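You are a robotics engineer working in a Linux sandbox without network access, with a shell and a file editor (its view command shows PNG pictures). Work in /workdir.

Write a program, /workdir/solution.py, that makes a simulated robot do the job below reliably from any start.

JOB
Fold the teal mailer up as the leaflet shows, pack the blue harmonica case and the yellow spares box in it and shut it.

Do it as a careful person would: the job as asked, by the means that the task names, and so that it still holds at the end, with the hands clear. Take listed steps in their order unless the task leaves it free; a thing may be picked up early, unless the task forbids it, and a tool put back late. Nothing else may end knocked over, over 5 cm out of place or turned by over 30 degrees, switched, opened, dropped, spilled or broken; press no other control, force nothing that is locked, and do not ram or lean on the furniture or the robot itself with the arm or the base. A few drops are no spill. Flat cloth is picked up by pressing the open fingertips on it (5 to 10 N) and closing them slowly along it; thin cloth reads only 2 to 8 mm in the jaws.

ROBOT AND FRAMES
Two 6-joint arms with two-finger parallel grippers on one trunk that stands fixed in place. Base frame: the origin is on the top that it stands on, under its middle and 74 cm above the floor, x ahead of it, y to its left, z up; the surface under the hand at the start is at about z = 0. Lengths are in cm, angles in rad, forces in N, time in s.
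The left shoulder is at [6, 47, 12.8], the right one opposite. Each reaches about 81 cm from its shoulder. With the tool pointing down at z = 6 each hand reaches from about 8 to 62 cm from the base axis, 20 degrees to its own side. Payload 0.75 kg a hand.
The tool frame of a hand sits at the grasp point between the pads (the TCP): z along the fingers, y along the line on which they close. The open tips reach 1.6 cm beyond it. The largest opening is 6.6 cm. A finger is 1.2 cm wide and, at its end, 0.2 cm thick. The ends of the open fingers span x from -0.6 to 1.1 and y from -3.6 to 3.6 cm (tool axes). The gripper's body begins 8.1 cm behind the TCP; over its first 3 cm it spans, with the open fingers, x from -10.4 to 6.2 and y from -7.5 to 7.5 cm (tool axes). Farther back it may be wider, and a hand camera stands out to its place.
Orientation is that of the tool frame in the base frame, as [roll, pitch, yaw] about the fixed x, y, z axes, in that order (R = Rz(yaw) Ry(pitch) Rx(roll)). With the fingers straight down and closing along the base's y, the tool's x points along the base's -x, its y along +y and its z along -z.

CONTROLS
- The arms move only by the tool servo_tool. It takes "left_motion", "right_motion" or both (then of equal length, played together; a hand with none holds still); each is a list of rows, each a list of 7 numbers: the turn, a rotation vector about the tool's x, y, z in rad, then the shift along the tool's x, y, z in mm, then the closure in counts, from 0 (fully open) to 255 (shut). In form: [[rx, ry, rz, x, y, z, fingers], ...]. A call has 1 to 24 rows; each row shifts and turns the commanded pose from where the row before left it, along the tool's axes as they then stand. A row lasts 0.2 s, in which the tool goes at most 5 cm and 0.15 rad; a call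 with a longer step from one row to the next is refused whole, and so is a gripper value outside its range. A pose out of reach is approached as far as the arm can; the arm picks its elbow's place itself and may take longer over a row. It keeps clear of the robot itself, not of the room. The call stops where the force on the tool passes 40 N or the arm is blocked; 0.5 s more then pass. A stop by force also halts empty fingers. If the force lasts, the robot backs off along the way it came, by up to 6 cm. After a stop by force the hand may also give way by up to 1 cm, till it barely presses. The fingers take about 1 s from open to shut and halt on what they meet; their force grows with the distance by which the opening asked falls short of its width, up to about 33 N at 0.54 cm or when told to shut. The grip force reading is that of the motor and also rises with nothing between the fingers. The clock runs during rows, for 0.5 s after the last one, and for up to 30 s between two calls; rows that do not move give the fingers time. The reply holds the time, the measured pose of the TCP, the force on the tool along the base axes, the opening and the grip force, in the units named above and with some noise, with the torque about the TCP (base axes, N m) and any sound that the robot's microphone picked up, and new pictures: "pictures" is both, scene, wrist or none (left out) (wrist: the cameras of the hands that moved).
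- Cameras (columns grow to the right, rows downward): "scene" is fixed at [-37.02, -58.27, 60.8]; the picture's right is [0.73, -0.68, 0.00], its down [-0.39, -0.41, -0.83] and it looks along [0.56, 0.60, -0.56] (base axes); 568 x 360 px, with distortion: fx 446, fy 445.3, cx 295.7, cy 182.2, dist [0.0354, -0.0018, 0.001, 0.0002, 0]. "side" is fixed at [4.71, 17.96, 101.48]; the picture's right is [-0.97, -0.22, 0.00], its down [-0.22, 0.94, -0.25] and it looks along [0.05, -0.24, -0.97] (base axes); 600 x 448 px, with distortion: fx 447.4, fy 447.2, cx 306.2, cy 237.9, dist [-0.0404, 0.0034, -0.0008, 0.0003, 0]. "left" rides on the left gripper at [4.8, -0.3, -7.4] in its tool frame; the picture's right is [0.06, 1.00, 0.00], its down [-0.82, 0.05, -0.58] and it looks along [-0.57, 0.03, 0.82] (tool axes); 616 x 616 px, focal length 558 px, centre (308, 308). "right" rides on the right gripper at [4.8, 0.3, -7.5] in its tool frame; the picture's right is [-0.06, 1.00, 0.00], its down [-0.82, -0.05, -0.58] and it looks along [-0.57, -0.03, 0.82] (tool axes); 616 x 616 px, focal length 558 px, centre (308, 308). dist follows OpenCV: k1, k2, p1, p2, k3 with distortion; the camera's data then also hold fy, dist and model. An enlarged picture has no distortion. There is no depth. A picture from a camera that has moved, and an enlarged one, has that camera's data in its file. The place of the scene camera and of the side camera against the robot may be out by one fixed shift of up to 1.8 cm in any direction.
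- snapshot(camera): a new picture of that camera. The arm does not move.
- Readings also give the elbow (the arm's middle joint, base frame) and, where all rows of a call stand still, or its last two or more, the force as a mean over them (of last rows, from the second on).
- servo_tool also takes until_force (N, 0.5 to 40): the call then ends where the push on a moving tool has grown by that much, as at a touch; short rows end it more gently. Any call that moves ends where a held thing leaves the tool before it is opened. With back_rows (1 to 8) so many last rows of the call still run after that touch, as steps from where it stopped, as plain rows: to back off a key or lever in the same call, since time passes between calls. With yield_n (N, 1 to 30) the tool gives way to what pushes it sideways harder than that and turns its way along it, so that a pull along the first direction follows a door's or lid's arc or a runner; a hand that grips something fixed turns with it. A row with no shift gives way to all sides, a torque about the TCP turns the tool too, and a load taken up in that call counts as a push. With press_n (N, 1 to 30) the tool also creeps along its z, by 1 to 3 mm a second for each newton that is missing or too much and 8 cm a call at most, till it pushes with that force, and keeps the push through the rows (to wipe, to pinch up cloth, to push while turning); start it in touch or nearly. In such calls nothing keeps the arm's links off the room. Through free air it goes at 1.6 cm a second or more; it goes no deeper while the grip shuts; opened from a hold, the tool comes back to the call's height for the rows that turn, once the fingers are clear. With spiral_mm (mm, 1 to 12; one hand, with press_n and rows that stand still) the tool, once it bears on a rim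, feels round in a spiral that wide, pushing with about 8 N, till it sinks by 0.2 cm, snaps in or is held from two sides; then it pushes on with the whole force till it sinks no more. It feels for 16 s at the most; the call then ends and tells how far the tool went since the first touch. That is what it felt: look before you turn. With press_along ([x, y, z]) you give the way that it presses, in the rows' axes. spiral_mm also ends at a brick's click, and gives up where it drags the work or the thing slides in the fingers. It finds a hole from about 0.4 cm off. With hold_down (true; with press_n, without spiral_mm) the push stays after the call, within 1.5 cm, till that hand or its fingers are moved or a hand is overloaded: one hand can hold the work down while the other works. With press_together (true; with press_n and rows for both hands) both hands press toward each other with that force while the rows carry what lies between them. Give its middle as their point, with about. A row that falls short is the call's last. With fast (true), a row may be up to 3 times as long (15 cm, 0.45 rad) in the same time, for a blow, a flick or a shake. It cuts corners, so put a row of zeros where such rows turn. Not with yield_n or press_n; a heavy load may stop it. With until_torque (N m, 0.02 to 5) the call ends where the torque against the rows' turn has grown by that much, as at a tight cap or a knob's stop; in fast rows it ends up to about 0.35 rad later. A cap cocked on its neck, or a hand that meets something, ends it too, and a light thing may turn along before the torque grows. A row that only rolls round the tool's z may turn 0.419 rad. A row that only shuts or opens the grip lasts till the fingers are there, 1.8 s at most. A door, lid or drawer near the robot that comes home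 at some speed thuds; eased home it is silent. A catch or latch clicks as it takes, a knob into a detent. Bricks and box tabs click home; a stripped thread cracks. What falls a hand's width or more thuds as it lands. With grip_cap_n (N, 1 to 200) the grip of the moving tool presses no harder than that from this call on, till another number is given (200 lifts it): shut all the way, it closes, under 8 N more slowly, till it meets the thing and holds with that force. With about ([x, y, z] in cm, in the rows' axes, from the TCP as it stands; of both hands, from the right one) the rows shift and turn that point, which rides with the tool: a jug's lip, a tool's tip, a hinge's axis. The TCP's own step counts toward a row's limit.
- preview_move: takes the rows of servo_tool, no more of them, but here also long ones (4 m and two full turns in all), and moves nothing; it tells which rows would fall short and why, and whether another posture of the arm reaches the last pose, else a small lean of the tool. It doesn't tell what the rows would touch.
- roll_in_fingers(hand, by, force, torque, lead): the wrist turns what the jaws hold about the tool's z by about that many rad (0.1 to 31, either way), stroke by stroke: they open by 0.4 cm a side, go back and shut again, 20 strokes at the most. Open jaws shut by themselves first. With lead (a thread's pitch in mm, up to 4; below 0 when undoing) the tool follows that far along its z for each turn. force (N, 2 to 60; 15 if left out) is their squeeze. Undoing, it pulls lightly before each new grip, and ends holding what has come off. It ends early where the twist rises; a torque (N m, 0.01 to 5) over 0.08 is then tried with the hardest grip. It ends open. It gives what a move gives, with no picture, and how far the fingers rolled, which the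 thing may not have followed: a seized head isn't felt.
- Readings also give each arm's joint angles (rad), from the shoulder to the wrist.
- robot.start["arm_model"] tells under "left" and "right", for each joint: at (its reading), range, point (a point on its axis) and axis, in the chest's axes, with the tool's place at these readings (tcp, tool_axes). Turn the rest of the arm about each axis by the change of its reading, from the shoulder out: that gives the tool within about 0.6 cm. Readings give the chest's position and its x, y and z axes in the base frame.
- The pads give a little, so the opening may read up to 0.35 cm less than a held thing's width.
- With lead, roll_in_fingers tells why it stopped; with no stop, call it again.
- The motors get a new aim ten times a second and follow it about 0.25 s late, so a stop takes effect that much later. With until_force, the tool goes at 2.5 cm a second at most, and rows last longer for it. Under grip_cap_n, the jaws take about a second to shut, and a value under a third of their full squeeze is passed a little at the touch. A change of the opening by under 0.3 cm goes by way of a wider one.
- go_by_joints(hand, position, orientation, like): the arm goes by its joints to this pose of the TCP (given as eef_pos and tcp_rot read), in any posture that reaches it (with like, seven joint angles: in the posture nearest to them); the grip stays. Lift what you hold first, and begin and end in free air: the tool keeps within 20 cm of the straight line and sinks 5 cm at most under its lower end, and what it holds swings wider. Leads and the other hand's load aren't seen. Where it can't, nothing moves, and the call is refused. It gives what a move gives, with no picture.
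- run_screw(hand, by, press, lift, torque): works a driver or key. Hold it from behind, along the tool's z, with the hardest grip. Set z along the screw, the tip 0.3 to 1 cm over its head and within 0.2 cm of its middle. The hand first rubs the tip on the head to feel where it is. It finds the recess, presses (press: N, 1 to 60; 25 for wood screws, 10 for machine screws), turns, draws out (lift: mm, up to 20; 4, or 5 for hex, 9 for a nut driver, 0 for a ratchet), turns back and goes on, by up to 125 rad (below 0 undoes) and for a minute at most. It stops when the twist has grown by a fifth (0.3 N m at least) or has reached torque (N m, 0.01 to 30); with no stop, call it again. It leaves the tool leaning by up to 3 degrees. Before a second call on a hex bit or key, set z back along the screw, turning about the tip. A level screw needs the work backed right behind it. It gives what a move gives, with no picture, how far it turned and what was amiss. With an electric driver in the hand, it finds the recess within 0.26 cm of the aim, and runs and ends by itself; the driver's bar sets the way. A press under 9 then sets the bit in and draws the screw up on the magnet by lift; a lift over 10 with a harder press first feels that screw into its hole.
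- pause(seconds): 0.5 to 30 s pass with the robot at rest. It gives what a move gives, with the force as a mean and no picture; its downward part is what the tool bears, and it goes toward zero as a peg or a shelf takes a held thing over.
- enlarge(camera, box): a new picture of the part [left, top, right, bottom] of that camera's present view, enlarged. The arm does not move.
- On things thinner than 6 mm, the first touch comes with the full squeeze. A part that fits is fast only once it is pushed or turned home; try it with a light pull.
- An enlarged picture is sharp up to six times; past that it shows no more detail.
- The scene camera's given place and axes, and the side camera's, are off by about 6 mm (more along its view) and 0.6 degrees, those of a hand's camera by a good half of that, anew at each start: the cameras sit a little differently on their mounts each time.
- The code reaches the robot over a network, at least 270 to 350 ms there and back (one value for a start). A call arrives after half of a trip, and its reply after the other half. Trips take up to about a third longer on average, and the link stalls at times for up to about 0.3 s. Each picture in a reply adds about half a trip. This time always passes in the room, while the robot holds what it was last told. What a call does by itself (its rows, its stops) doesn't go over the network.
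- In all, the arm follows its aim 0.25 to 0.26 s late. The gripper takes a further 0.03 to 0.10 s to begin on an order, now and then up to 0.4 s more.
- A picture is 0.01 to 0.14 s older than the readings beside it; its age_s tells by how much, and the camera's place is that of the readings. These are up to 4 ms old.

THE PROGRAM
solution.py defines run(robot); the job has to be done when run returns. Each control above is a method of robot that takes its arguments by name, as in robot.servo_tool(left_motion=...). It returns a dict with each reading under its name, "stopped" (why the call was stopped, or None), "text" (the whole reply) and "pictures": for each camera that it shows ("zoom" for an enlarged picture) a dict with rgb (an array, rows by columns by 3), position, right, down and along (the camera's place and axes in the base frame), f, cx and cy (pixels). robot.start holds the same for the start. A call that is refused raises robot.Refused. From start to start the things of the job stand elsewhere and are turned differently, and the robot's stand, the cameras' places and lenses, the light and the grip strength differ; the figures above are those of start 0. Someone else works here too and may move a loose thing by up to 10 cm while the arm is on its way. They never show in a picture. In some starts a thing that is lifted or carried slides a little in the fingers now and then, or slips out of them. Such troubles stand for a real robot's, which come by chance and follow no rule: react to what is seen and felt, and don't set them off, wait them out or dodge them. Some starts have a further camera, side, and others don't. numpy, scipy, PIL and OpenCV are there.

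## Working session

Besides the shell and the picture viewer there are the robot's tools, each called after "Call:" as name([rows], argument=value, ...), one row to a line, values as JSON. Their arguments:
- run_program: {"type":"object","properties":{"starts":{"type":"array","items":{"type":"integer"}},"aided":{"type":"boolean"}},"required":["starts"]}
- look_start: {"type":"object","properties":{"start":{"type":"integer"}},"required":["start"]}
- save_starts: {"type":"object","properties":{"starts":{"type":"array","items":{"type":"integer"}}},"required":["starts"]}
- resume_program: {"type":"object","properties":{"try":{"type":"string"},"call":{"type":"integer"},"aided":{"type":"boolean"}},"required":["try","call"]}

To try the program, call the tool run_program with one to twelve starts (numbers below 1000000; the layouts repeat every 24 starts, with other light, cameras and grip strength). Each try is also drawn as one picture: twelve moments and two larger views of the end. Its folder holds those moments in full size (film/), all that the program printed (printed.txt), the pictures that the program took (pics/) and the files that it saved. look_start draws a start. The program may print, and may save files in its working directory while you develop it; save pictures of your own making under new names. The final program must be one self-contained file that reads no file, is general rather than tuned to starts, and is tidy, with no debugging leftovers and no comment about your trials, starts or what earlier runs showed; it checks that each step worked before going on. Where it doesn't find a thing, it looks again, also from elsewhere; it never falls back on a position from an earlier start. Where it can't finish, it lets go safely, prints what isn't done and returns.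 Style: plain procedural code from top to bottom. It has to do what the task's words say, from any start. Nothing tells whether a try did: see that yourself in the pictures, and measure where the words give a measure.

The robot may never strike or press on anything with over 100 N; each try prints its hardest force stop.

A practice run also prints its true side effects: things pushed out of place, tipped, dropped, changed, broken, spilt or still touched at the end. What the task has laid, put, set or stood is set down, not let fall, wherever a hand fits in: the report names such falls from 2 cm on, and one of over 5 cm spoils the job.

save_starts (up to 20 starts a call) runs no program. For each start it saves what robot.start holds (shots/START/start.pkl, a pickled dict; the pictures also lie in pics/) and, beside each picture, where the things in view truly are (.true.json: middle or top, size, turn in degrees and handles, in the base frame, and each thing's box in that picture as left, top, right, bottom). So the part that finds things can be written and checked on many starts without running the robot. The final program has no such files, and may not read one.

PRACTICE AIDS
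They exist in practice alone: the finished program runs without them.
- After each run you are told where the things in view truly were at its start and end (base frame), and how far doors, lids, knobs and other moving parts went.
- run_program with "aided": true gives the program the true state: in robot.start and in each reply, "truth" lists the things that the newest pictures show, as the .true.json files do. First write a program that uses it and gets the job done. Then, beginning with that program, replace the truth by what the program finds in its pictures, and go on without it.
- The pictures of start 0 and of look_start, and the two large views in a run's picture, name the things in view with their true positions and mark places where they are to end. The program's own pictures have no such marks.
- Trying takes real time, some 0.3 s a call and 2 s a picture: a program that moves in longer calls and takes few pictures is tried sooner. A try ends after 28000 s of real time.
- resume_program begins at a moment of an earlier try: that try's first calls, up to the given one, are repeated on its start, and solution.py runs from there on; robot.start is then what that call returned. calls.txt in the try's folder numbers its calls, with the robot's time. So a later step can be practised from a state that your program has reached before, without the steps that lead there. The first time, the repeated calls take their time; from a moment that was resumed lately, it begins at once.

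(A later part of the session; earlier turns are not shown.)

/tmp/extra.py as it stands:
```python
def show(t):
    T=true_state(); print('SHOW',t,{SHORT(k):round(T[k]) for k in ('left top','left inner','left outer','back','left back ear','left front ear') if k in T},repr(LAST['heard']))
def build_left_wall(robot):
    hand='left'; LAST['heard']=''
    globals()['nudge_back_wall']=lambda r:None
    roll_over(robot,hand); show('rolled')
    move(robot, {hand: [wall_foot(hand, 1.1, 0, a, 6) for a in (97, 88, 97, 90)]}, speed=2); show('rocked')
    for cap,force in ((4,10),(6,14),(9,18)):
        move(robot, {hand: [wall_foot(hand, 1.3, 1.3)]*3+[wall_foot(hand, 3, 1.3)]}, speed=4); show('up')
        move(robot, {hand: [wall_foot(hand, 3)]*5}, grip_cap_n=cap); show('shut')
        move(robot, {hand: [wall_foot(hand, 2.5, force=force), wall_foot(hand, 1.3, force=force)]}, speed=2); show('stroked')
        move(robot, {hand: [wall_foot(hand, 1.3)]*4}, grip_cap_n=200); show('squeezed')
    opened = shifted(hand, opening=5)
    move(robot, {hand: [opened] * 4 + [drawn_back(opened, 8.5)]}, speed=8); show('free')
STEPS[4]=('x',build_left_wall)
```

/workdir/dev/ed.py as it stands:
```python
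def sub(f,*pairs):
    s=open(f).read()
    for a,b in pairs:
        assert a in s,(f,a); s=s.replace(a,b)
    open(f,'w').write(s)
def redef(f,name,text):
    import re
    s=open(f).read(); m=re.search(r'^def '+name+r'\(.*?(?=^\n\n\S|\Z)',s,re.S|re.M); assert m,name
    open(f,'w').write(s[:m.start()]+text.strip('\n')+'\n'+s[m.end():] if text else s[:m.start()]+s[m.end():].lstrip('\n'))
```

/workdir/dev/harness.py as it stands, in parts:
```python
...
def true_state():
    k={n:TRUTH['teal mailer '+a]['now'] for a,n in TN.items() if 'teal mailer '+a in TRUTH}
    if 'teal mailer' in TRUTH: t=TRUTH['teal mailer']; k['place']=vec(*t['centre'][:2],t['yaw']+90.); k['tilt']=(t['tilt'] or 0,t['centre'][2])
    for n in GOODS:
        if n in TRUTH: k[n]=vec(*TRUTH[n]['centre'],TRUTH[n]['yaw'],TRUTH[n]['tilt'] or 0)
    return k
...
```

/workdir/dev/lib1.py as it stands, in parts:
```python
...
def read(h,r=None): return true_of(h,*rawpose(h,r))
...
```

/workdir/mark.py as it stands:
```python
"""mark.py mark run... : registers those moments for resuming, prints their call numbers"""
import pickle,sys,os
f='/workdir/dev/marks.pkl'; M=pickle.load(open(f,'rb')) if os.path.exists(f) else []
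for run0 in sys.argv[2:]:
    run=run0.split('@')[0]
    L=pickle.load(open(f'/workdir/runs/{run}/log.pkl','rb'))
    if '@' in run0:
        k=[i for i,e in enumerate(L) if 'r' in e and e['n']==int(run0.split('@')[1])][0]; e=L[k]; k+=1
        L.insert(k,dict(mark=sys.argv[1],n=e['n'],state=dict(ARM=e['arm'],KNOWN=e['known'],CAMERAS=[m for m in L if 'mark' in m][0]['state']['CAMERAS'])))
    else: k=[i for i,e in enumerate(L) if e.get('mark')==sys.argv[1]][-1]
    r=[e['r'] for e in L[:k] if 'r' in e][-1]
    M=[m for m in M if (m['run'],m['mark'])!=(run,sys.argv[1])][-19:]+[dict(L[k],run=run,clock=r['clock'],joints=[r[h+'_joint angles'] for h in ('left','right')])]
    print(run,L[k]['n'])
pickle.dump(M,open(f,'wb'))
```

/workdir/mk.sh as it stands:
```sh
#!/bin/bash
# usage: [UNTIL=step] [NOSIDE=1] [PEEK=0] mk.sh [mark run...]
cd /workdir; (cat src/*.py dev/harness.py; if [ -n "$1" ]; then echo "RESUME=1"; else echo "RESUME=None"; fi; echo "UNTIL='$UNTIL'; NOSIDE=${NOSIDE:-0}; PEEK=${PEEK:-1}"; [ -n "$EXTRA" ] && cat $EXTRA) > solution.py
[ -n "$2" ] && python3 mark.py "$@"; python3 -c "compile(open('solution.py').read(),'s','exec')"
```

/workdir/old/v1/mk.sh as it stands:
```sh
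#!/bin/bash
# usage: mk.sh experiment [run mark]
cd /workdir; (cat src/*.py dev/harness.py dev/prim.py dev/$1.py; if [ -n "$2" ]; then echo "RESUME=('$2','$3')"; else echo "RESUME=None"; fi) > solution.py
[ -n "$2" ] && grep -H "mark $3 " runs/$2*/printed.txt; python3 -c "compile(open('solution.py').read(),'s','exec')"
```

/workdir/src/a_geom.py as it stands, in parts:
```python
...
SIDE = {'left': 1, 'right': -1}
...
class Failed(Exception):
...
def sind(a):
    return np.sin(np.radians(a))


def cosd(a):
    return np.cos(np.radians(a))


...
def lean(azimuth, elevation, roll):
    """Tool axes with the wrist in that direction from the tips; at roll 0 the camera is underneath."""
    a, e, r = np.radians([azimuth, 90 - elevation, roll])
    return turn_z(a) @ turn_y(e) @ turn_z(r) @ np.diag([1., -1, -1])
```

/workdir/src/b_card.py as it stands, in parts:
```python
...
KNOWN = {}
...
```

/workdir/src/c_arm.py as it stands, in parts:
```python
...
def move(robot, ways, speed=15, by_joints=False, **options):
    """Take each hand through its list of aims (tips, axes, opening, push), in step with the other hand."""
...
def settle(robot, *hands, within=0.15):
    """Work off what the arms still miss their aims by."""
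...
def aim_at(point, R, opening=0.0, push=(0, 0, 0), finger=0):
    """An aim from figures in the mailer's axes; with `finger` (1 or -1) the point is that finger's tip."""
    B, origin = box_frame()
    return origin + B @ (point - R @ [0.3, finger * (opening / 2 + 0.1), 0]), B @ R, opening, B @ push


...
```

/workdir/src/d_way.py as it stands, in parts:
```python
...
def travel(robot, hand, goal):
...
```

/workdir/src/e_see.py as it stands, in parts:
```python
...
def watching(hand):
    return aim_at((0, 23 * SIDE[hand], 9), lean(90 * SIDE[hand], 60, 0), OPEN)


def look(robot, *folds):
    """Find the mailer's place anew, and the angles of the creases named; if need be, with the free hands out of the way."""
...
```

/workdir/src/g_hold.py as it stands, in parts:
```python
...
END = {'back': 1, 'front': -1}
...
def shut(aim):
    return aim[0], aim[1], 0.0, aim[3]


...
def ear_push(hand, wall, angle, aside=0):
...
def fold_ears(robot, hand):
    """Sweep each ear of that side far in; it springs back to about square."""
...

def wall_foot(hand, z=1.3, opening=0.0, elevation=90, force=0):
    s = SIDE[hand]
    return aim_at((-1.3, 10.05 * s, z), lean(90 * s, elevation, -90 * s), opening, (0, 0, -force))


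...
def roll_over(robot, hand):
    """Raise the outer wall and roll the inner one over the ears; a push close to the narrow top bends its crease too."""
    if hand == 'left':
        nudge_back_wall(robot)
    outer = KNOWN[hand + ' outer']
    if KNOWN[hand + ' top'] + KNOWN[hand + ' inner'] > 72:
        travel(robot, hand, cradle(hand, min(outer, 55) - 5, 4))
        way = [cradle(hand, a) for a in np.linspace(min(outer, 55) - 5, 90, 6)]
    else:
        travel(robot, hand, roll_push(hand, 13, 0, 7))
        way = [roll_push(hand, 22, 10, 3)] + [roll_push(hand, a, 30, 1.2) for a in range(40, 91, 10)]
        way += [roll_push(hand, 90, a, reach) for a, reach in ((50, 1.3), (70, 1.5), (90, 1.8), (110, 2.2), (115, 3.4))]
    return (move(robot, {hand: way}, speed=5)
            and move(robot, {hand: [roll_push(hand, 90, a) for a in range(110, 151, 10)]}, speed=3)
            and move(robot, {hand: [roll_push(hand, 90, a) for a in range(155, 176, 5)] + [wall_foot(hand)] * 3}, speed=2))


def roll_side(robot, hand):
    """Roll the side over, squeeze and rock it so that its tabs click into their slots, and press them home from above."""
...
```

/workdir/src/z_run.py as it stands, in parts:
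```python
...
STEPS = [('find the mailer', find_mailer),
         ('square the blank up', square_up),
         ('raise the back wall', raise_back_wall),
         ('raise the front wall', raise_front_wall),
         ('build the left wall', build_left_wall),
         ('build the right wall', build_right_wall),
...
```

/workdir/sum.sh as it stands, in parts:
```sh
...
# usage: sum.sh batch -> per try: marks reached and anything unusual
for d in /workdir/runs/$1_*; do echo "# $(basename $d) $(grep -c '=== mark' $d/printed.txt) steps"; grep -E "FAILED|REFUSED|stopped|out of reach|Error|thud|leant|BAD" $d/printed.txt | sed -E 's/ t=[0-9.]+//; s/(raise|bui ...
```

Call:
resume_program(try="070_start165", call=248, aided=true)

```text
start 165: the program ran to its end; ended at 517 s after 18 calls; force stops 0; side effects: harp mailer front is still touched; harp mailer left inner is still touched; picture: runs/071_start165/film.png
truly, at the start (base frame, cm): teal mailer middle [11.9, -18.1, 0.2], turned -79.0 degrees; blue harmonica case middle [8.6, 22.3, 1.8], turned 177.0 degrees; teal mailer inside top [12.3, -18.0, 0.3], turned -79.0 degrees; yellow spares box middle [9.0, 29.5, 1.3], turned 177.0 degrees; teal mailer lid middle [30.0, -14.6, 0.2], turned to -0.0 degrees (shut 90.0, open 0.0); teal mailer tuck flap middle [38.6, -12.9, 0.2], turned to -0.0 degrees (shut 90.0, open 0.0); red patch lead middle [41.2, 24.2, 0.3]; teal mailer left lid wing middle [27.7, -2.9, 0.2], turned to 0.0 degrees (shut 90.0, open 0.0); teal mailer back wall middle [21.1, -16.3, 0.2], turned to -0.0 degrees (shut 90.0, open 0.0); red plug middle [50.9, 21.8, 0.6], turned -90.0 degrees; teal mailer right lid wing middle [32.3, -26.3, 0.2], turned to 0.0 degrees (shut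 90.0, open 0.0); mailer leaflet middle [56.0, -9.8, 13.3], turned -77.0 degrees; red plug middle [50.9, 26.4, 0.6], turned -90.0 degrees; teal mailer left back ear middle [18.5, -4.1, 0.2], turned to 0.0 degrees (shut 90.0, open 0.0); teal mailer right back ear middle [23.3, -28.6, 0.2], turned to 0.0 degrees (shut 90.0, open 0.0); red t-shirt middle [39.7, 43.3, 4.8], its own corners (two of the hem, then the upper outer ends) [[39.0, 52.7, 0.7], [41.7, 42.3, 0.6], [26.8, 51.3, 1.6], [45.7, 50.2, 0.5]], the middle of its top edge [36.5, 32.2, 0.8], 12% lying open
truly, at the end (base frame, cm): teal mailer middle [22.9, -16.6, 0.3], turned -89.0 degrees; blue harmonica case middle [8.6, 22.3, 1.8], turned 177.0 degrees; teal mailer inside top [23.3, -16.6, 0.4], turned -89.0 degrees; yellow spares box middle [9.0, 29.5, 1.3], turned 177.0 degrees; teal mailer left inner wall middle [22.8, -6.3, 7.8], turned to 71.0 degrees (shut 90.0, open 0.0); teal mailer left wall top middle [22.8, -2.7, 6.9], turned to 40.3 degrees (shut 90.0, open 0.0); teal mailer left front ear middle [19.5, -6.5, 3.9], turned to 86.3 degrees (shut 90.0, open 0.0); teal mailer right front ear middle [16.9, -29.2, 3.9], turned to -11.6 degrees (shut 90.0, open 0.0); teal mailer front wall middle [17.2, -16.7, 4.0], turned to 88.2 degrees (shut 90.0, open 0.0); teal mailer left outer wall middle [22.7, -4.5, 3.4], turned to 59.5 degrees (shut 90.0, open 0.0); teal mailer left back ear middle [26.4, -6.3, 4.0], turned to 82.7 degrees (shut 90.0, open 0.0); teal mailer left lid wing middle [30.2, -4.6, 12.8], turned to 1.3 degrees (shut 90.0, open 0.0); teal mailer right outer wall middle [23.1, -30.6, 0.3], turned to 0.1 degrees (shut 90.0, open 0.0); teal mailer lid middle [30.5, -16.5, 12.8],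 turned to 0.3 degrees (shut 90.0, open 0.0); teal mailer back wall middle [29.1, -16.5, 3.8], turned to 82.1 degrees (shut 90.0, open 0.0); teal mailer right back ear middle [29.7, -29.0, 3.6], turned to -9.9 degrees (shut 90.0, open 0.0)
truly, parts that move: teal mailer lid turns from 90 (shut) to 0 (open) degrees: -0 at the start, -0.3 to 2.7 on the way, 0.3 at the end; teal mailer tuck flap turns from 90 (shut) to 0 (open) degrees: -0 at the start, -0 to -0 on the way, -0 at the end; teal mailer left lid wing turns from 90 (shut) to 0 (open) degrees: 0 at the start, 0 to 4.1 on the way, 1.3 at the end; teal mailer back wall turns from 90 (shut) to 0 (open) degrees: -0 at the start, -0 to 149.1 on the way, 82.1 at the end; teal mailer right lid wing turns from 90 (shut) to 0 (open) degrees: 0 at the start, 0 to 0.2 on the way, 0.2 at the end; teal mailer left back ear turns from 90 (shut) to 0 (open) degrees: 0 at the start, -40.4 to 136.8 on the way, 82.7 at the end; teal mailer right back ear turns from 90 (shut) to 0 (open) degrees: 0 at the start, -30.4 to 0.2 on the way, -9.9 at the end; teal mailer left inner wall turns from 90 (shut) to 0 (open) degrees: 0 at the start, 0 to 115.2 on the way, 71 at the end
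```

```bash
cd /workdir && grep -v '^$' runs/071_start165/printed.txt | sed -E 's/ t=[0-9.]+//' | cut -c1-190; ls runs/071_start165/pics | grep png | tr '\n' ' '
```

```text
resumed 070_start165 raise_front_wall
249 roll_over/travel:478 | l -1.2 24.9 3.4 e 1 -2 2 F -4 10 3 w 0.00 
250 build_left_wall/roll_over:1106 | l -1.2 9.3 5.2 e 1 -2 3 F -3 13 3 w 6.60 >> B:80 LFE:90 LO:90 LT:58 LI:56 place:23.2 -17.1 -1.0 
251 build_left_wall/roll_over:1107 | l -1.4 8.5 2.8 e -1 -2 1 F -6 23 -1 w 4.26 >> LT:73 LI:78 
252 build_left_wall/roll_over:1108 | l -1.5 9.7 1.6 e -2 -3 3 F 6 -29 2 w 0.84 >> LT:69 LI:111 
SHOW rolled {'LT': 69, 'LI': 111, 'LO': 90, 'B': 81, 'LBE': 90, 'LFE': 90} ''
253 build_left_wall:1610 | l -1.6 9.7 1.4 e -3 -3 3 F 5 -23 8 w 0.84 
SHOW rocked {'LT': 68, 'LI': 112, 'LO': 90, 'B': 82, 'LBE': 90, 'LFE': 90} ''
254 build_left_wall:1612 | l -1.5 10.1 2.3 e -2 0 -7 F -1 0 -8 w 1.38 >> LT:65 LI:115 place:22.9 -16.8 1.0 
SHOW up {'LT': 65, 'LI': 115, 'LO': 90, 'B': 82, 'LBE': 90, 'LFE': 90} ''
255 build_left_wall:1613 | l -1.5 10.0 2.6 e -2 -1 -4 F -1 0 -1 w 0.87 
SHOW shut {'LT': 65, 'LI': 115, 'LO': 90, 'B': 82, 'LBE': 90, 'LFE': 90} ''
256 build_left_wall:1614 | l -1.6 9.9 0.8 e -3 -1 -5 F -2 5 12 w 0.93 
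SHOW stroked {'LT': 67, 'LI': 113, 'LO': 90, 'B': 82, 'LBE': 90, 'LFE': 90} ''
257 build_left_wall:1615 | l -1.6 9.9 0.7 e -3 -1 -6 F -1 -2 3 w 0.87 
SHOW squeezed {'LT': 67, 'LI': 113, 'LO': 90, 'B': 82, 'LBE': 90, 'LFE': 90} ''
258 build_left_wall:1612 | l -1.5 10.0 2.3 e -2 -1 -7 F 1 -8 -7 w 1.32 
SHOW up {'LT': 65, 'LI': 113, 'LO': 90, 'B': 82, 'LBE': 90, 'LFE': 90} ''
259 build_left_wall:1613 | l -1.4 9.9 2.6 e -1 -1 -4 F 3 -16 0 w 0.87 
SHOW shut {'LT': 65, 'LI': 115, 'LO': 90, 'B': 82, 'LBE': 90, 'LFE': 90} ''
260 build_left_wall:1614 | l -1.6 10.0 0.5 e -3 -1 -8 F 2 -16 20 w 0.90 >> LT:69 LI:111 
SHOW stroked {'LT': 69, 'LI': 111, 'LO': 90, 'B': 82, 'LBE': 90, 'LFE': 90} ''
261 build_left_wall:1615 | l -1.6 10.0 0.6 e -3 -0 -7 F -5 18 -2 w 0.90 
SHOW squeezed {'LT': 69, 'LI': 111, 'LO': 90, 'B': 82, 'LBE': 90, 'LFE': 90} ''
262 build_left_wall:1612 | l -1.4 10.1 2.3 e -1 0 -7 F -2 1 -9 w 1.32 >> LT:65 
SHOW up {'LT': 65, 'LI': 114, 'LO': 90, 'B': 82, 'LBE': 90, 'LFE': 90} ''
263 build_left_wall:1613 | l -1.3 10.0 2.5 e -0 -1 -5 F 2 -13 1 w 0.87 >> LI:115 
SHOW shut {'LT': 65, 'LI': 115, 'LO': 90, 'B': 82, 'LBE': 90, 'LFE': 90} ''
264 build_left_wall:1614 | l -1.5 10.0 0.5 e -2 -0 -8 F -5 10 18 w 0.90 >> LT:69 LI:111 
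SHOW stroked {'LT': 69, 'LI': 111, 'LO': 90, 'B': 82, 'LBE': 90, 'LFE': 90} ''
265 build_left_wall:1615 | l -1.4 10.0 0.5 e -1 -1 -8 F -6 17 -2 w 0.84 
SHOW squeezed {'LT': 69, 'LI': 111, 'LO': 90, 'B': 82, 'LBE': 90, 'LFE': 90} ''
266 build_left_wall:1617 | l -1.1 10.1 8.6 e 2 0 -12 F -5 18 -6 w 5.01 >> LBE:83 LO:60 LT:40 LI:71 
SHOW free {'LT': 40, 'LI': 71, 'LO': 60, 'B': 82, 'LBE': 83, 'LFE': 86} ''
=== mark build_left_wall at call 266
289_scene.png 290_scene.png 291_scene.png 292_scene.png 293_scene.png 294_scene.png 295_scene.png 296_scene.png 297_scene.png 298_scene.png 299_scene.png 300_scene.png 301_scene.png 302_scene.png 303_scene.png 304_scene.png 305_scene.png 306_scene.png 
```

```bash
cd /workdir && cp -r src dev/src_069 && cat > /tmp/s.py <<'EOF'
exec(open('dev/ed.py').read())
sub('src/g_hold.py',
('''def wall_foot(hand,''','''def crease_top(robot, hand):
    """Pinch the narrow top at a slant against the outer wall; well creased, it springs the tabs down into their slots."""
    s = SIDE[hand]
    R = lean(90 * s, 48, -90 * s)
    across = lambda opening: aim_at((-1.3, 10.5 * s, 5.5), R, opening, finger=np.sign(s * R[1, 1]))
    move(robot, {hand: [across(4)]}, speed=5)
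    settle(robot, hand, within=0.25)
    move(robot, {hand: [across(3.2), across(2.5)] + [shut(across(2.1))] * 12}, speed=3, grip_cap_n=15)
    return move(robot, {hand: [across(w) for w in (2.8, 4, 5, 6)]}, speed=5, grip_cap_n=200)


def wall_foot(hand,'''),
('''((50, 1.3), (70, 1.5), (90, 1.8), (110, 2.2), (115, 3.4))]
    return (move(robot, {hand: way}, speed=5)
''','''((50, 1.3), (70, 1.5), (90, 1.8))]
    return (move(robot, {hand: way}, speed=5) and crease_top(robot, hand)
'''))
EOF
python3 - < /tmp/s.py; cat > /tmp/show.py <<'EOF'
def _play(robot,tracks,f=play,**kw):
    out=f(robot,tracks,**kw); T=true_state()
    for h in tracks:
        if all(h+' '+k in T for k in ('outer','top','inner')) and T[h+' outer']>55 and PEEK:
            o,t,i=(T[h+' '+k] for k in ('outer','top','inner'))
            print(f"SHOW {o} {t} {i} B {T.get('back')} tab d {-(7.3*cosd(o)+.68*cosd(o+t)+7.35*cosd(o+t+i)):.2f} z {.15+7.3*sind(o)+.68*sind(o+t)+7.35*sind(o+t+i):.2f}")
    return out
_play.__code__=_play.__code__.replace(co_name='play'); play=_play
EOF
cp /tmp/show.py /tmp/extra.py; cat >> /tmp/extra.py <<'EOF'
def build_left_wall(robot):
    globals()['nudge_back_wall']=lambda r:None
    roll_side(robot,'left')
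STEPS[4]=('x',build_left_wall)
EOF
UNTIL=build_left_wall EXTRA=/tmp/extra.py ./mk.sh x
```

```text
(no output)
```

Call:
resume_program(try="070_start165", call=248, aided=true)

```text
start 165: the program ran to its end; ended at 632 s after 66 calls; force stops 0; side effects: none; picture: runs/072_start165/film.png
truly, at the start (base frame, cm): teal mailer middle [11.9, -18.1, 0.2], turned -79.0 degrees; blue harmonica case middle [8.6, 22.3, 1.8], turned 177.0 degrees; teal mailer inside top [12.3, -18.0, 0.3], turned -79.0 degrees; yellow spares box middle [9.0, 29.5, 1.3], turned 177.0 degrees; teal mailer lid middle [30.0, -14.6, 0.2], turned to -0.0 degrees (shut 90.0, open 0.0); teal mailer tuck flap middle [38.6, -12.9, 0.2], turned to -0.0 degrees (shut 90.0, open 0.0); red patch lead middle [41.2, 24.2, 0.3]; teal mailer left lid wing middle [27.7, -2.9, 0.2], turned to 0.0 degrees (shut 90.0, open 0.0); teal mailer back wall middle [21.1, -16.3, 0.2], turned to -0.0 degrees (shut 90.0, open 0.0); red plug middle [50.9, 21.8, 0.6], turned -90.0 degrees; teal mailer right lid wing middle [32.3, -26.3, 0.2], turned to 0.0 degrees (shut 90.0, open 0.0); mailer leaflet middle [56.0, -9.8, 13.3], turned -77.0 degrees; red plug middle [50.9, 26.4, 0.6], turned -90.0 degrees; teal mailer left back ear middle [18.5, -4.1, 0.2], turned to 0.0 degrees (shut 90.0, open 0.0); teal mailer right back ear middle [23.3, -28.6, 0.2], turned to 0.0 degrees (shut 90.0, open 0.0); red t-shirt middle [39.7, 43.3, 4.8], its own corners (two of the hem, then the upper outer ends) [[39.0, 52.7, 0.7], [41.7, 42.3, 0.6], [26.8, 51.3, 1.6], [45.7, 50.2, 0.5]], the middle of its top edge [36.5, 32.2, 0.8], 12% lying open
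truly, at the end (base frame, cm): teal mailer middle [22.9, -16.8, 0.2], turned -89.0 degrees; blue harmonica case middle [8.6, 22.3, 1.8], turned 177.0 degrees; teal mailer inside top [23.3, -16.8, 0.3], turned -89.0 degrees; yellow spares box middle [9.0, 29.5, 1.3], turned 177.0 degrees; teal mailer right lid wing middle [30.8, -28.6, 12.7], turned to 0.2 degrees (shut 90.0, open 0.0); teal mailer right back ear middle [29.7, -29.2, 3.5], turned to -10.0 degrees (shut 90.0, open 0.0); teal mailer right inner wall middle [23.2, -38.7, 0.3], turned to 0.3 degrees (shut 90.0, open 0.0); teal mailer right wall top middle [23.1, -34.8, 0.2], turned to 0.3 degrees (shut 90.0, open 0.0); teal mailer right front ear middle [16.7, -29.3, 3.6], turned to -11.5 degrees (shut 90.0, open 0.0); teal mailer tuck flap middle [32.1, -16.7, 21.4], turned to -0.0 degrees (shut 90.0, open 0.0); teal mailer right outer wall middle [23.1, -30.8, 0.2], turned to 0.4 degrees (shut 90.0, open 0.0); teal mailer lid middle [30.7, -16.7, 12.8], turned to 0.3 degrees (shut 90.0, open 0.0); trackball ball middle [24.1, -55.3, 3.1], turned 109.0 degrees; red patch lead middle [41.2, 24.2, 0.3]; teal mailer left lid wing middle [30.5, -4.8, 12.7], turned to 1.2 degrees (shut 90.0, open 0.0); teal mailer left wall top middle [22.8, -1.9, 6.2], turned to 38.4 degrees (shut 90.0, open 0.0)
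truly, parts that move: teal mailer lid turns from 90 (shut) to 0 (open) degrees: -0 at the start, -0 to 0.9 on the way, 0.3 at the end; teal mailer tuck flap turns from 90 (shut) to 0 (open) degrees: -0 at the start, -0 to -0 on the way, -0 at the end; teal mailer left lid wing turns from 90 (shut) to 0 (open) degrees: 0 at the start, 0 to 1.4 on the way, 1.2 at the end; teal mailer back wall turns from 90 (shut) to 0 (open) degrees: -0 at the start, -0 to 87.4 on the way, 80.3 at the end; teal mailer right lid wing turns from 90 (shut) to 0 (open) degrees: 0 at the start, 0 to 0.2 on the way, 0.2 at the end; teal mailer left back ear turns from 90 (shut) to 0 (open) degrees: 0 at the start, 0 to 92.4 on the way, 79 at the end; teal mailer right back ear turns from 90 (shut) to 0 (open) degrees: 0 at the start, -10 to 0 on the way, -10 at the end; teal mailer left inner wall turns from 90 (shut) to 0 (open) degrees: 8.3 at the start, 8.3 to 122.1 on the way, 72.8 at the end
```

```bash
cd /workdir && grep -v '^$' runs/072_start165/printed.txt | sed -E 's/ t=[0-9.]+//; s/build_left_wall\///' | cut -c1-170 | head -60
```

```text
resumed 070_start165 raise_front_wall
249 roll_over/travel:478 | l -1.2 24.9 3.4 e 1 -2 2 F -4 10 3 w 0.00 
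250 roll_side/roll_over:1117 | l -1.0 10.9 6.9 e 3 -1 4 F -3 16 4 w 6.57 >> B:80 LFE:90 LO:90 LT:56 LI:20 place:23.1 -17.1 -1.0 
SHOW 90.4 56.2 20.2 B 80.3 tab d 7.77 z 9.50
251 roll_over/crease_top:1087 | l -1.2 8.9 7.3 e 1 -1 4 F 5 -13 -1 w 4.05 
SHOW 90.3 57.7 17.4 B 80.7 tab d 7.73 z 9.66
252 crease_top/settle:336 | l -1.2 8.8 7.2 e 1 -2 3 F 3 -3 8 w 4.11 
253 crease_top/settle:336 | l -1.3 8.9 6.9 e 0 -0 -0 F 1 0 6 w 4.11 
254 roll_over/crease_top:1089 | l -1.0 9.6 7.6 e 3 -1 13 F 1 1 5 w 0.93 >> LT:67 LI:9 
SHOW 90.4 67.2 9.2 B 81.2 tab d 7.84 z 9.39
255 roll_over/crease_top:1090 | l -1.3 8.1 7.6 e 0 -1 0 F -6 14 0 w 5.97 >> LT:56 
SHOW 90.2 55.8 12.1 B 81.5 tab d 7.41 z 10.57
256 roll_side/roll_over:1118 | l -1.3 8.6 2.6 e -0 -1 -1 F -6 27 -2 w 4.41 >> LT:69 LI:83 
SHOW 90.0 69.2 83.2 B 82.0 tab d 4.04 z 1.18
257 roll_side/roll_over:1119 | l -1.5 9.8 1.3 e -2 -3 -0 F 6 -29 1 w 0.84 >> LI:111 place:22.9 -16.9 1.0 
SHOW 90.0 69.1 111.0 B 82.1 tab d 0.62 z 0.34
258 roll_side:1130 | l -1.5 9.8 1.0 e -2 -3 -1 F 6 -26 6 w 0.84 
SHOW 90.0 69.8 110.3 B 82.2 tab d 0.63 z 0.33
259 roll_side:1132 | l -1.3 10.0 9.3 e 0 -0 -3 F -8 27 -6 w 4.98 >> LBE:82 LFE:86 LO:57 LT:40 LI:67 
SHOW 57.3 40.3 66.7 B 82.2 tab d 3.22 z 8.96
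260 roll_side/travel:478 | l -0.0 26.9 16.3 e -0 -1 4 F 7 -12 3 w 6.57 
SEE13 roll_side:1136 [23.3 -17.0 0.2] d 0.1 -0.0 -0.2 err 0.4 -0.2 -0.8 fit 182 252 TILT(1, 0.3) LO=51/nan LT=39/38 LI=60/nan
265 roll_over/travel:478 | l -1.2 16.1 7.1 e 1 2 -1 F -5 11 2 w 6.57 >> LO:51 
266 roll_side/roll_over:1117 | l -1.2 7.7 5.6 e 1 1 -3 F -5 18 0 w 6.60 >> LBE:88 LO:85 
SHOW 84.7 40.7 68.2 B 79.9 tab d 6.86 z 6.24
267 roll_over/crease_top:1087 | l -1.2 8.9 6.5 e 1 -1 -4 F 5 -15 -2 w 4.02 
SHOW 88.0 40.4 67.0 B 79.9 tab d 7.25 z 6.03
268 crease_top/settle:336 | l -1.3 8.9 6.8 e 0 -0 -1 F 6 -16 -3 w 4.02 
269 roll_over/crease_top:1089 | l -1.3 9.6 6.7 e -0 -1 4 F 5 -10 -1 w 1.92 >> LO:88 LT:50 LI:91 
SHOW 88.3 50.2 91.1 B 79.9 tab d 5.06 z 2.30
270 roll_over/crease_top:1090 | l -1.3 8.2 7.1 e -0 -0 -4 F -6 15 -0 w 6.03 >> LT:38 LI:63 
SHOW 87.1 38.2 63.3 B 79.9 tab d 7.29 z 6.90
271 roll_side/roll_over:1118 | l -1.3 8.6 2.4 e -0 -0 -3 F -7 27 -2 w 4.05 >> LT:58 LI:97 
SHOW 88.8 57.6 97.1 B 80.2 tab d 3.69 z 1.25
272 roll_side/roll_over:1119 | l -1.6 9.8 1.1 e -3 -3 -2 F 6 -28 0 w 0.84 >> LFE:90 LT:62 LI:117 
SHOW 90.3 62.3 117.4 B 80.6 tab d 0.64 z 0.41
273 roll_side:1130 | l -1.5 9.8 0.9 e -2 -3 -2 F 6 -26 6 w 0.84 
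SHOW 90.2 62.8 117.0 B 81.2 tab d 0.63 z 0.41
274 roll_side:1132 | l -1.3 10.1 8.3 e -0 0 -13 F -6 18 -7 w 4.98 >> LBE:83 LO:62 LT:40 LI:72 
SHOW 62.5 40.4 72.0 B 81.3 tab d 4.10 z 7.94
275 roll_side/travel:478 | l 0.0 27.0 16.1 e 0 -0 2 F 6 -12 3 w 6.57 >> LFE:85 
SEE25 roll_side:1136 [23.3 -17.0 0.1] d 0.0 -0.0 -0.2 err 0.3 -0.2 0.1 fit 192 265 TILT(1, 0.2) LO=51/nan LT=40/38 LI=65/nan
280 roll_over/travel:478 | l -1.3 15.9 7.0 e -0 -0 -2 F -4 12 2 w 6.57 >> LO:51 
281 roll_side/roll_over:1117 | l -1.2 7.6 5.7 e 1 0 -1 F -5 18 -0 w 6.60 >> LBE:88 LFE:89 LO:86 
SHOW 85.5 38.1 68.9 B 79.2 tab d 6.98 z 6.40
282 roll_over/crease_top:1087 | l -1.3 9.0 6.5 e 0 0 -4 F 6 -14 -4 w 4.05 
SHOW 86.9 38.6 69.2 B 79.2 tab d 7.11 z 6.13
283 crease_top/settle:336 | l -1.3 9.0 6.9 e -0 0 0 F 5 -15 -3 w 4.05 
284 roll_over/crease_top:1089 | l -1.3 9.6 6.7 e 0 -0 4 F 5 -10 -1 w 1.89 >> LT:46 LI:96 
SHOW 88.1 45.7 96.0 B 79.2 tab d 4.97 z 2.32
285 roll_over/crease_top:1090 | l -1.3 8.3 7.1 e 0 1 -5 F -5 17 -1 w 6.00 >> LT:38 LI:69 
SHOW 85.7 38.3 69.0 B 79.2 tab d 6.99 z 6.34
286 roll_side/roll_over:1118 | l -1.2 8.6 2.5 e 1 -1 -2 F -7 26 -2 w 4.05 >> LT:54 LI:100 
SHOW 89.0 54.4 99.8 B 79.2 tab d 3.73 z 1.29
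287 roll_side/roll_over:1119 | l -1.4 9.8 1.3 e -1 -2 -0 F 2 -13 0 w 0.84 >> LO:90 LT:59 LI:121 
SHOW 90.3 58.6 121.0 B 79.7 tab d 0.63 z 0.45
288 roll_side:1130 | l -1.4 9.8 1.0 e -1 -2 -1 F 5 -23 8 w 0.84 
SHOW 90.3 59.5 120.1 B 80.4 tab d 0.64 z 0.44
289 roll_side:1132 | l -1.3 10.2 8.2 e 0 1 -14 F -5 16 -6 w 4.98 >> LBE:83 LO:65 LT:39 LI:73 
SHOW 64.8 39.2 73.1 B 80.5 tab d 4.40 z 7.79
```

```bash
cd /workdir && cp dev/src_069/g_hold.py src/g_hold.py && cat > /tmp/s.py <<'EOF'
import glob,re,pickle,numpy as np
rows=[]
for d in sorted(glob.glob('runs/06[0-8]_*')+glob.glob('runs/070_*')):
    try: L=pickle.load(open(d+'/log.pkl','rb'))
    except Exception as e: continue
    txt=open(d+'/printed.txt').read()
    if 'resumed' in txt or 'lift_side' not in txt: continue
    seg=txt.split('mark raise_front_wall')[1].split('mark build_left_wall')[0]
    rolls=len(re.findall(r'SEE\d+ \S*nudge_back_wall',seg)); 
    F=[]
    for e in L:
        if e.get('mark')=='build_left_wall': break
        if 'fit' in e: F.append(e)
    ears=[e for e in F if 'fold_ears' in e['tag']][-1]
    sides=[e for e in F if 'roll_side' in e['tag'] and 'nudge' not in e['tag']]
    nud=[e for e in F if 'nudge' in e['tag']]
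    g=lambda e,k:e['truth'].get(k,np.nan)
    lt=[g(e,'left top') for e in L if 'fit' in e and 'left top' in e['truth']][-1]
    rows.append((g(ears,'left back ear'),ears['after']['left back ear'],g(ears,'left front ear'),g(ears,'back'),g(nud[0],'back') if nud else np.nan,len(sides),lt,d[5:]))
for r in sorted(rows,key=lambda r:np.nan_to_num(r[0])): print('LBE %.0f seen %.0f LFE %.0f B %.0f nudged %.0f looks %d LT end %.0f %s'%r)
EOF
python3 - < /tmp/s.py
```

```text
LBE 75 seen 77 LFE 79 B 72 nudged 87 looks 3 LT end 74 070_start163
LBE 76 seen 81 LFE 80 B 74 nudged 87 looks 4 LT end 38 061_start124
LBE 78 seen 80 LFE 82 B 76 nudged 88 looks 4 LT end 39 061_start132
LBE 78 seen 80 LFE 81 B 68 nudged 88 looks 4 LT end 38 070_start165
LBE 79 seen 80 LFE 81 B 72 nudged 88 looks 1 LT end 81 060_start97
LBE 80 seen 82 LFE 83 B 76 nudged 88 looks 1 LT end 82 060_start119
LBE 80 seen 82 LFE 82 B 77 nudged 88 looks 5 LT end 72 060_start110
LBE 80 seen 82 LFE 82 B 72 nudged 87 looks 1 LT end 83 061_start127
LBE 80 seen 84 LFE 81 B 76 nudged 89 looks 1 LT end 82 060_start112
LBE 81 seen 82 LFE 82 B 73 nudged 89 looks 1 LT end 84 068_start154
LBE 81 seen 83 LFE 81 B 71 nudged 88 looks 1 LT end 84 070_start166
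LBE 82 seen 84 LFE 82 B 75 nudged 89 looks 1 LT end 85 060_start81
LBE 82 seen 82 LFE 81 B 72 nudged 88 looks 1 LT end 84 068_start145
LBE 82 seen 83 LFE 79 B 73 nudged 88 looks 1 LT end 84 068_start146
LBE 82 seen 82 LFE 82 B 74 nudged 87 looks 1 LT end 84 060_start107
LBE 82 seen 83 LFE 83 B 74 nudged 87 looks 1 LT end 84 061_start128
LBE 82 seen 84 LFE 82 B 76 nudged 89 looks 1 LT end 86 060_start106
LBE 82 seen 86 LFE 82 B 75 nudged 88 looks 1 LT end 83 060_start98
LBE 82 seen 83 LFE 82 B 72 nudged 88 looks 1 LT end 85 070_start159
LBE 82 seen 84 LFE 83 B 75 nudged 88 looks 1 LT end 84 068_start151
LBE 82 seen 86 LFE 82 B 74 nudged 88 looks 1 LT end 82 060_start78
LBE 82 seen 84 LFE 82 B 72 nudged 86 looks 1 LT end 84 061_start114
LBE 82 seen 83 LFE 80 B 74 nudged 89 looks 1 LT end 84 068_start155
LBE 82 seen 83 LFE 82 B 75 nudged 89 looks 1 LT end 85 070_start160
LBE 82 seen 85 LFE 81 B 74 nudged 88 looks 1 LT end 86 061_start122
LBE 82 seen 85 LFE 82 B 74 nudged 89 looks 1 LT end 86 070_start168
LBE 83 seen 85 LFE 81 B 71 nudged 88 looks 1 LT end 86 060_start104
LBE 83 seen 83 LFE 83 B 74 nudged 89 looks 1 LT end 88 068_start150
LBE 83 seen 83 LFE 83 B 74 nudged 88 looks 1 LT end 83 061_start125
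LBE 83 seen 84 LFE 81 B 75 nudged 90 looks 1 LT end 86 068_start147
LBE 83 seen 83 LFE 81 B 75 nudged 88 looks 1 LT end 87 060_start103
LBE 83 seen 84 LFE 83 B 75 nudged 89 looks 1 LT end 86 061_start110
LBE 83 seen 87 LFE 81 B 76 nudged 90 looks 1 LT end 86 060_start113
LBE 83 seen 84 LFE 82 B 72 nudged 88 looks 1 LT end 86 068_start148
LBE 83 seen 86 LFE 82 B 74 nudged 88 looks 1 LT end 84 068_start156
LBE 84 seen 86 LFE 81 B 73 nudged 88 looks 1 LT end 85 068_start153
LBE 84 seen 86 LFE 83 B 75 nudged 89 looks 1 LT end 86 061_start115
LBE 84 seen 85 LFE 82 B 74 nudged 88 looks 1 LT end 85 061_start121
LBE 85 seen 87 LFE 83 B 75 nudged 89 looks 1 LT end 86 061_start120
LBE 85 seen 86 LFE 82 B 73 nudged 89 looks 1 LT end 87 068_start152
LBE 85 seen 88 LFE 82 B 73 nudged 89 looks 1 LT end 86 068_start149
```

```bash
cd /workdir && cat > /tmp/s.py <<'EOF'
exec(open('dev/ed.py').read())
redef('src/g_hold.py','fold_ears','''def fold_ears(robot, hand):
    """Sweep each ear of that side far in; it springs back to about square.

    The left back ear goes farthest: if it stands out, the rising side lifts it with the loose wall, and it blocks the top."""
    ears, loose = {wall: f'{hand} {wall} ear' for wall in END}, 'left back ear'
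    for square, farthest in ((85, 160), (85, 166), (83, 170), (68, 166), (68, 166)):
        travel(robot, hand, watching(hand))
        look(robot, 'back', 'lid', 'front', *ears.values())
        outside = [wall for wall, ear in ears.items() if KNOWN[ear] < (square if ear == loose else 68)]
        if not outside:
            return
        for wall in outside:
            start, end = int(KNOWN[ears[wall]]) - 25, farthest if ears[wall] == loose else 150
            travel(robot, hand, ear_push(hand, wall, start, 3.5))
            move(robot, {hand: [ear_push(hand, wall, a) for a in (*range(start, end, 10), end)]}, speed=6)
            robot.pause(seconds=3)
            move(robot, {hand: [ear_push(hand, wall, a) for a in range(140, 59, -20)]}, speed=8)
            KNOWN[ears[wall]] = 82
    raise Failed(f'the {hand} ears do not stay in')
''')
EOF
python3 - < /tmp/s.py; diff dev/src_069/g_hold.py src/g_hold.py; UNTIL=build_left_wall PEEK=0 ./mk.sh
```

```text
194,196c194,198
<     """Sweep each ear of that side far in; it springs back to about square."""
<     ears = {wall: f'{hand} {wall} ear' for wall in END}
<     for _ in range(4):
---
>     """Sweep each ear of that side far in; it springs back to about square.
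> 
>     The left back ear goes farthest: if it stands out, the rising side lifts it with the loose wall, and it blocks the top."""
>     ears, loose = {wall: f'{hand} {wall} ear' for wall in END}, 'left back ear'
>     for square, farthest in ((85, 160), (85, 166), (83, 170), (68, 166), (68, 166)):
199c201
<         outside = [wall for wall, ear in ears.items() if KNOWN[ear] < 68]
---
>         outside = [wall for wall, ear in ears.items() if KNOWN[ear] < (square if ear == loose else 68)]
203c205
<             start = int(KNOWN[ears[wall]]) - 25
---
>             start, end = int(KNOWN[ears[wall]]) - 25, farthest if ears[wall] == loose else 150
205c207
<             move(robot, {hand: [ear_push(hand, wall, a) for a in (*range(start, 150, 10), 150)]}, speed=6)
---
>             move(robot, {hand: [ear_push(hand, wall, a) for a in (*range(start, end, 10), end)]}, speed=6)
```

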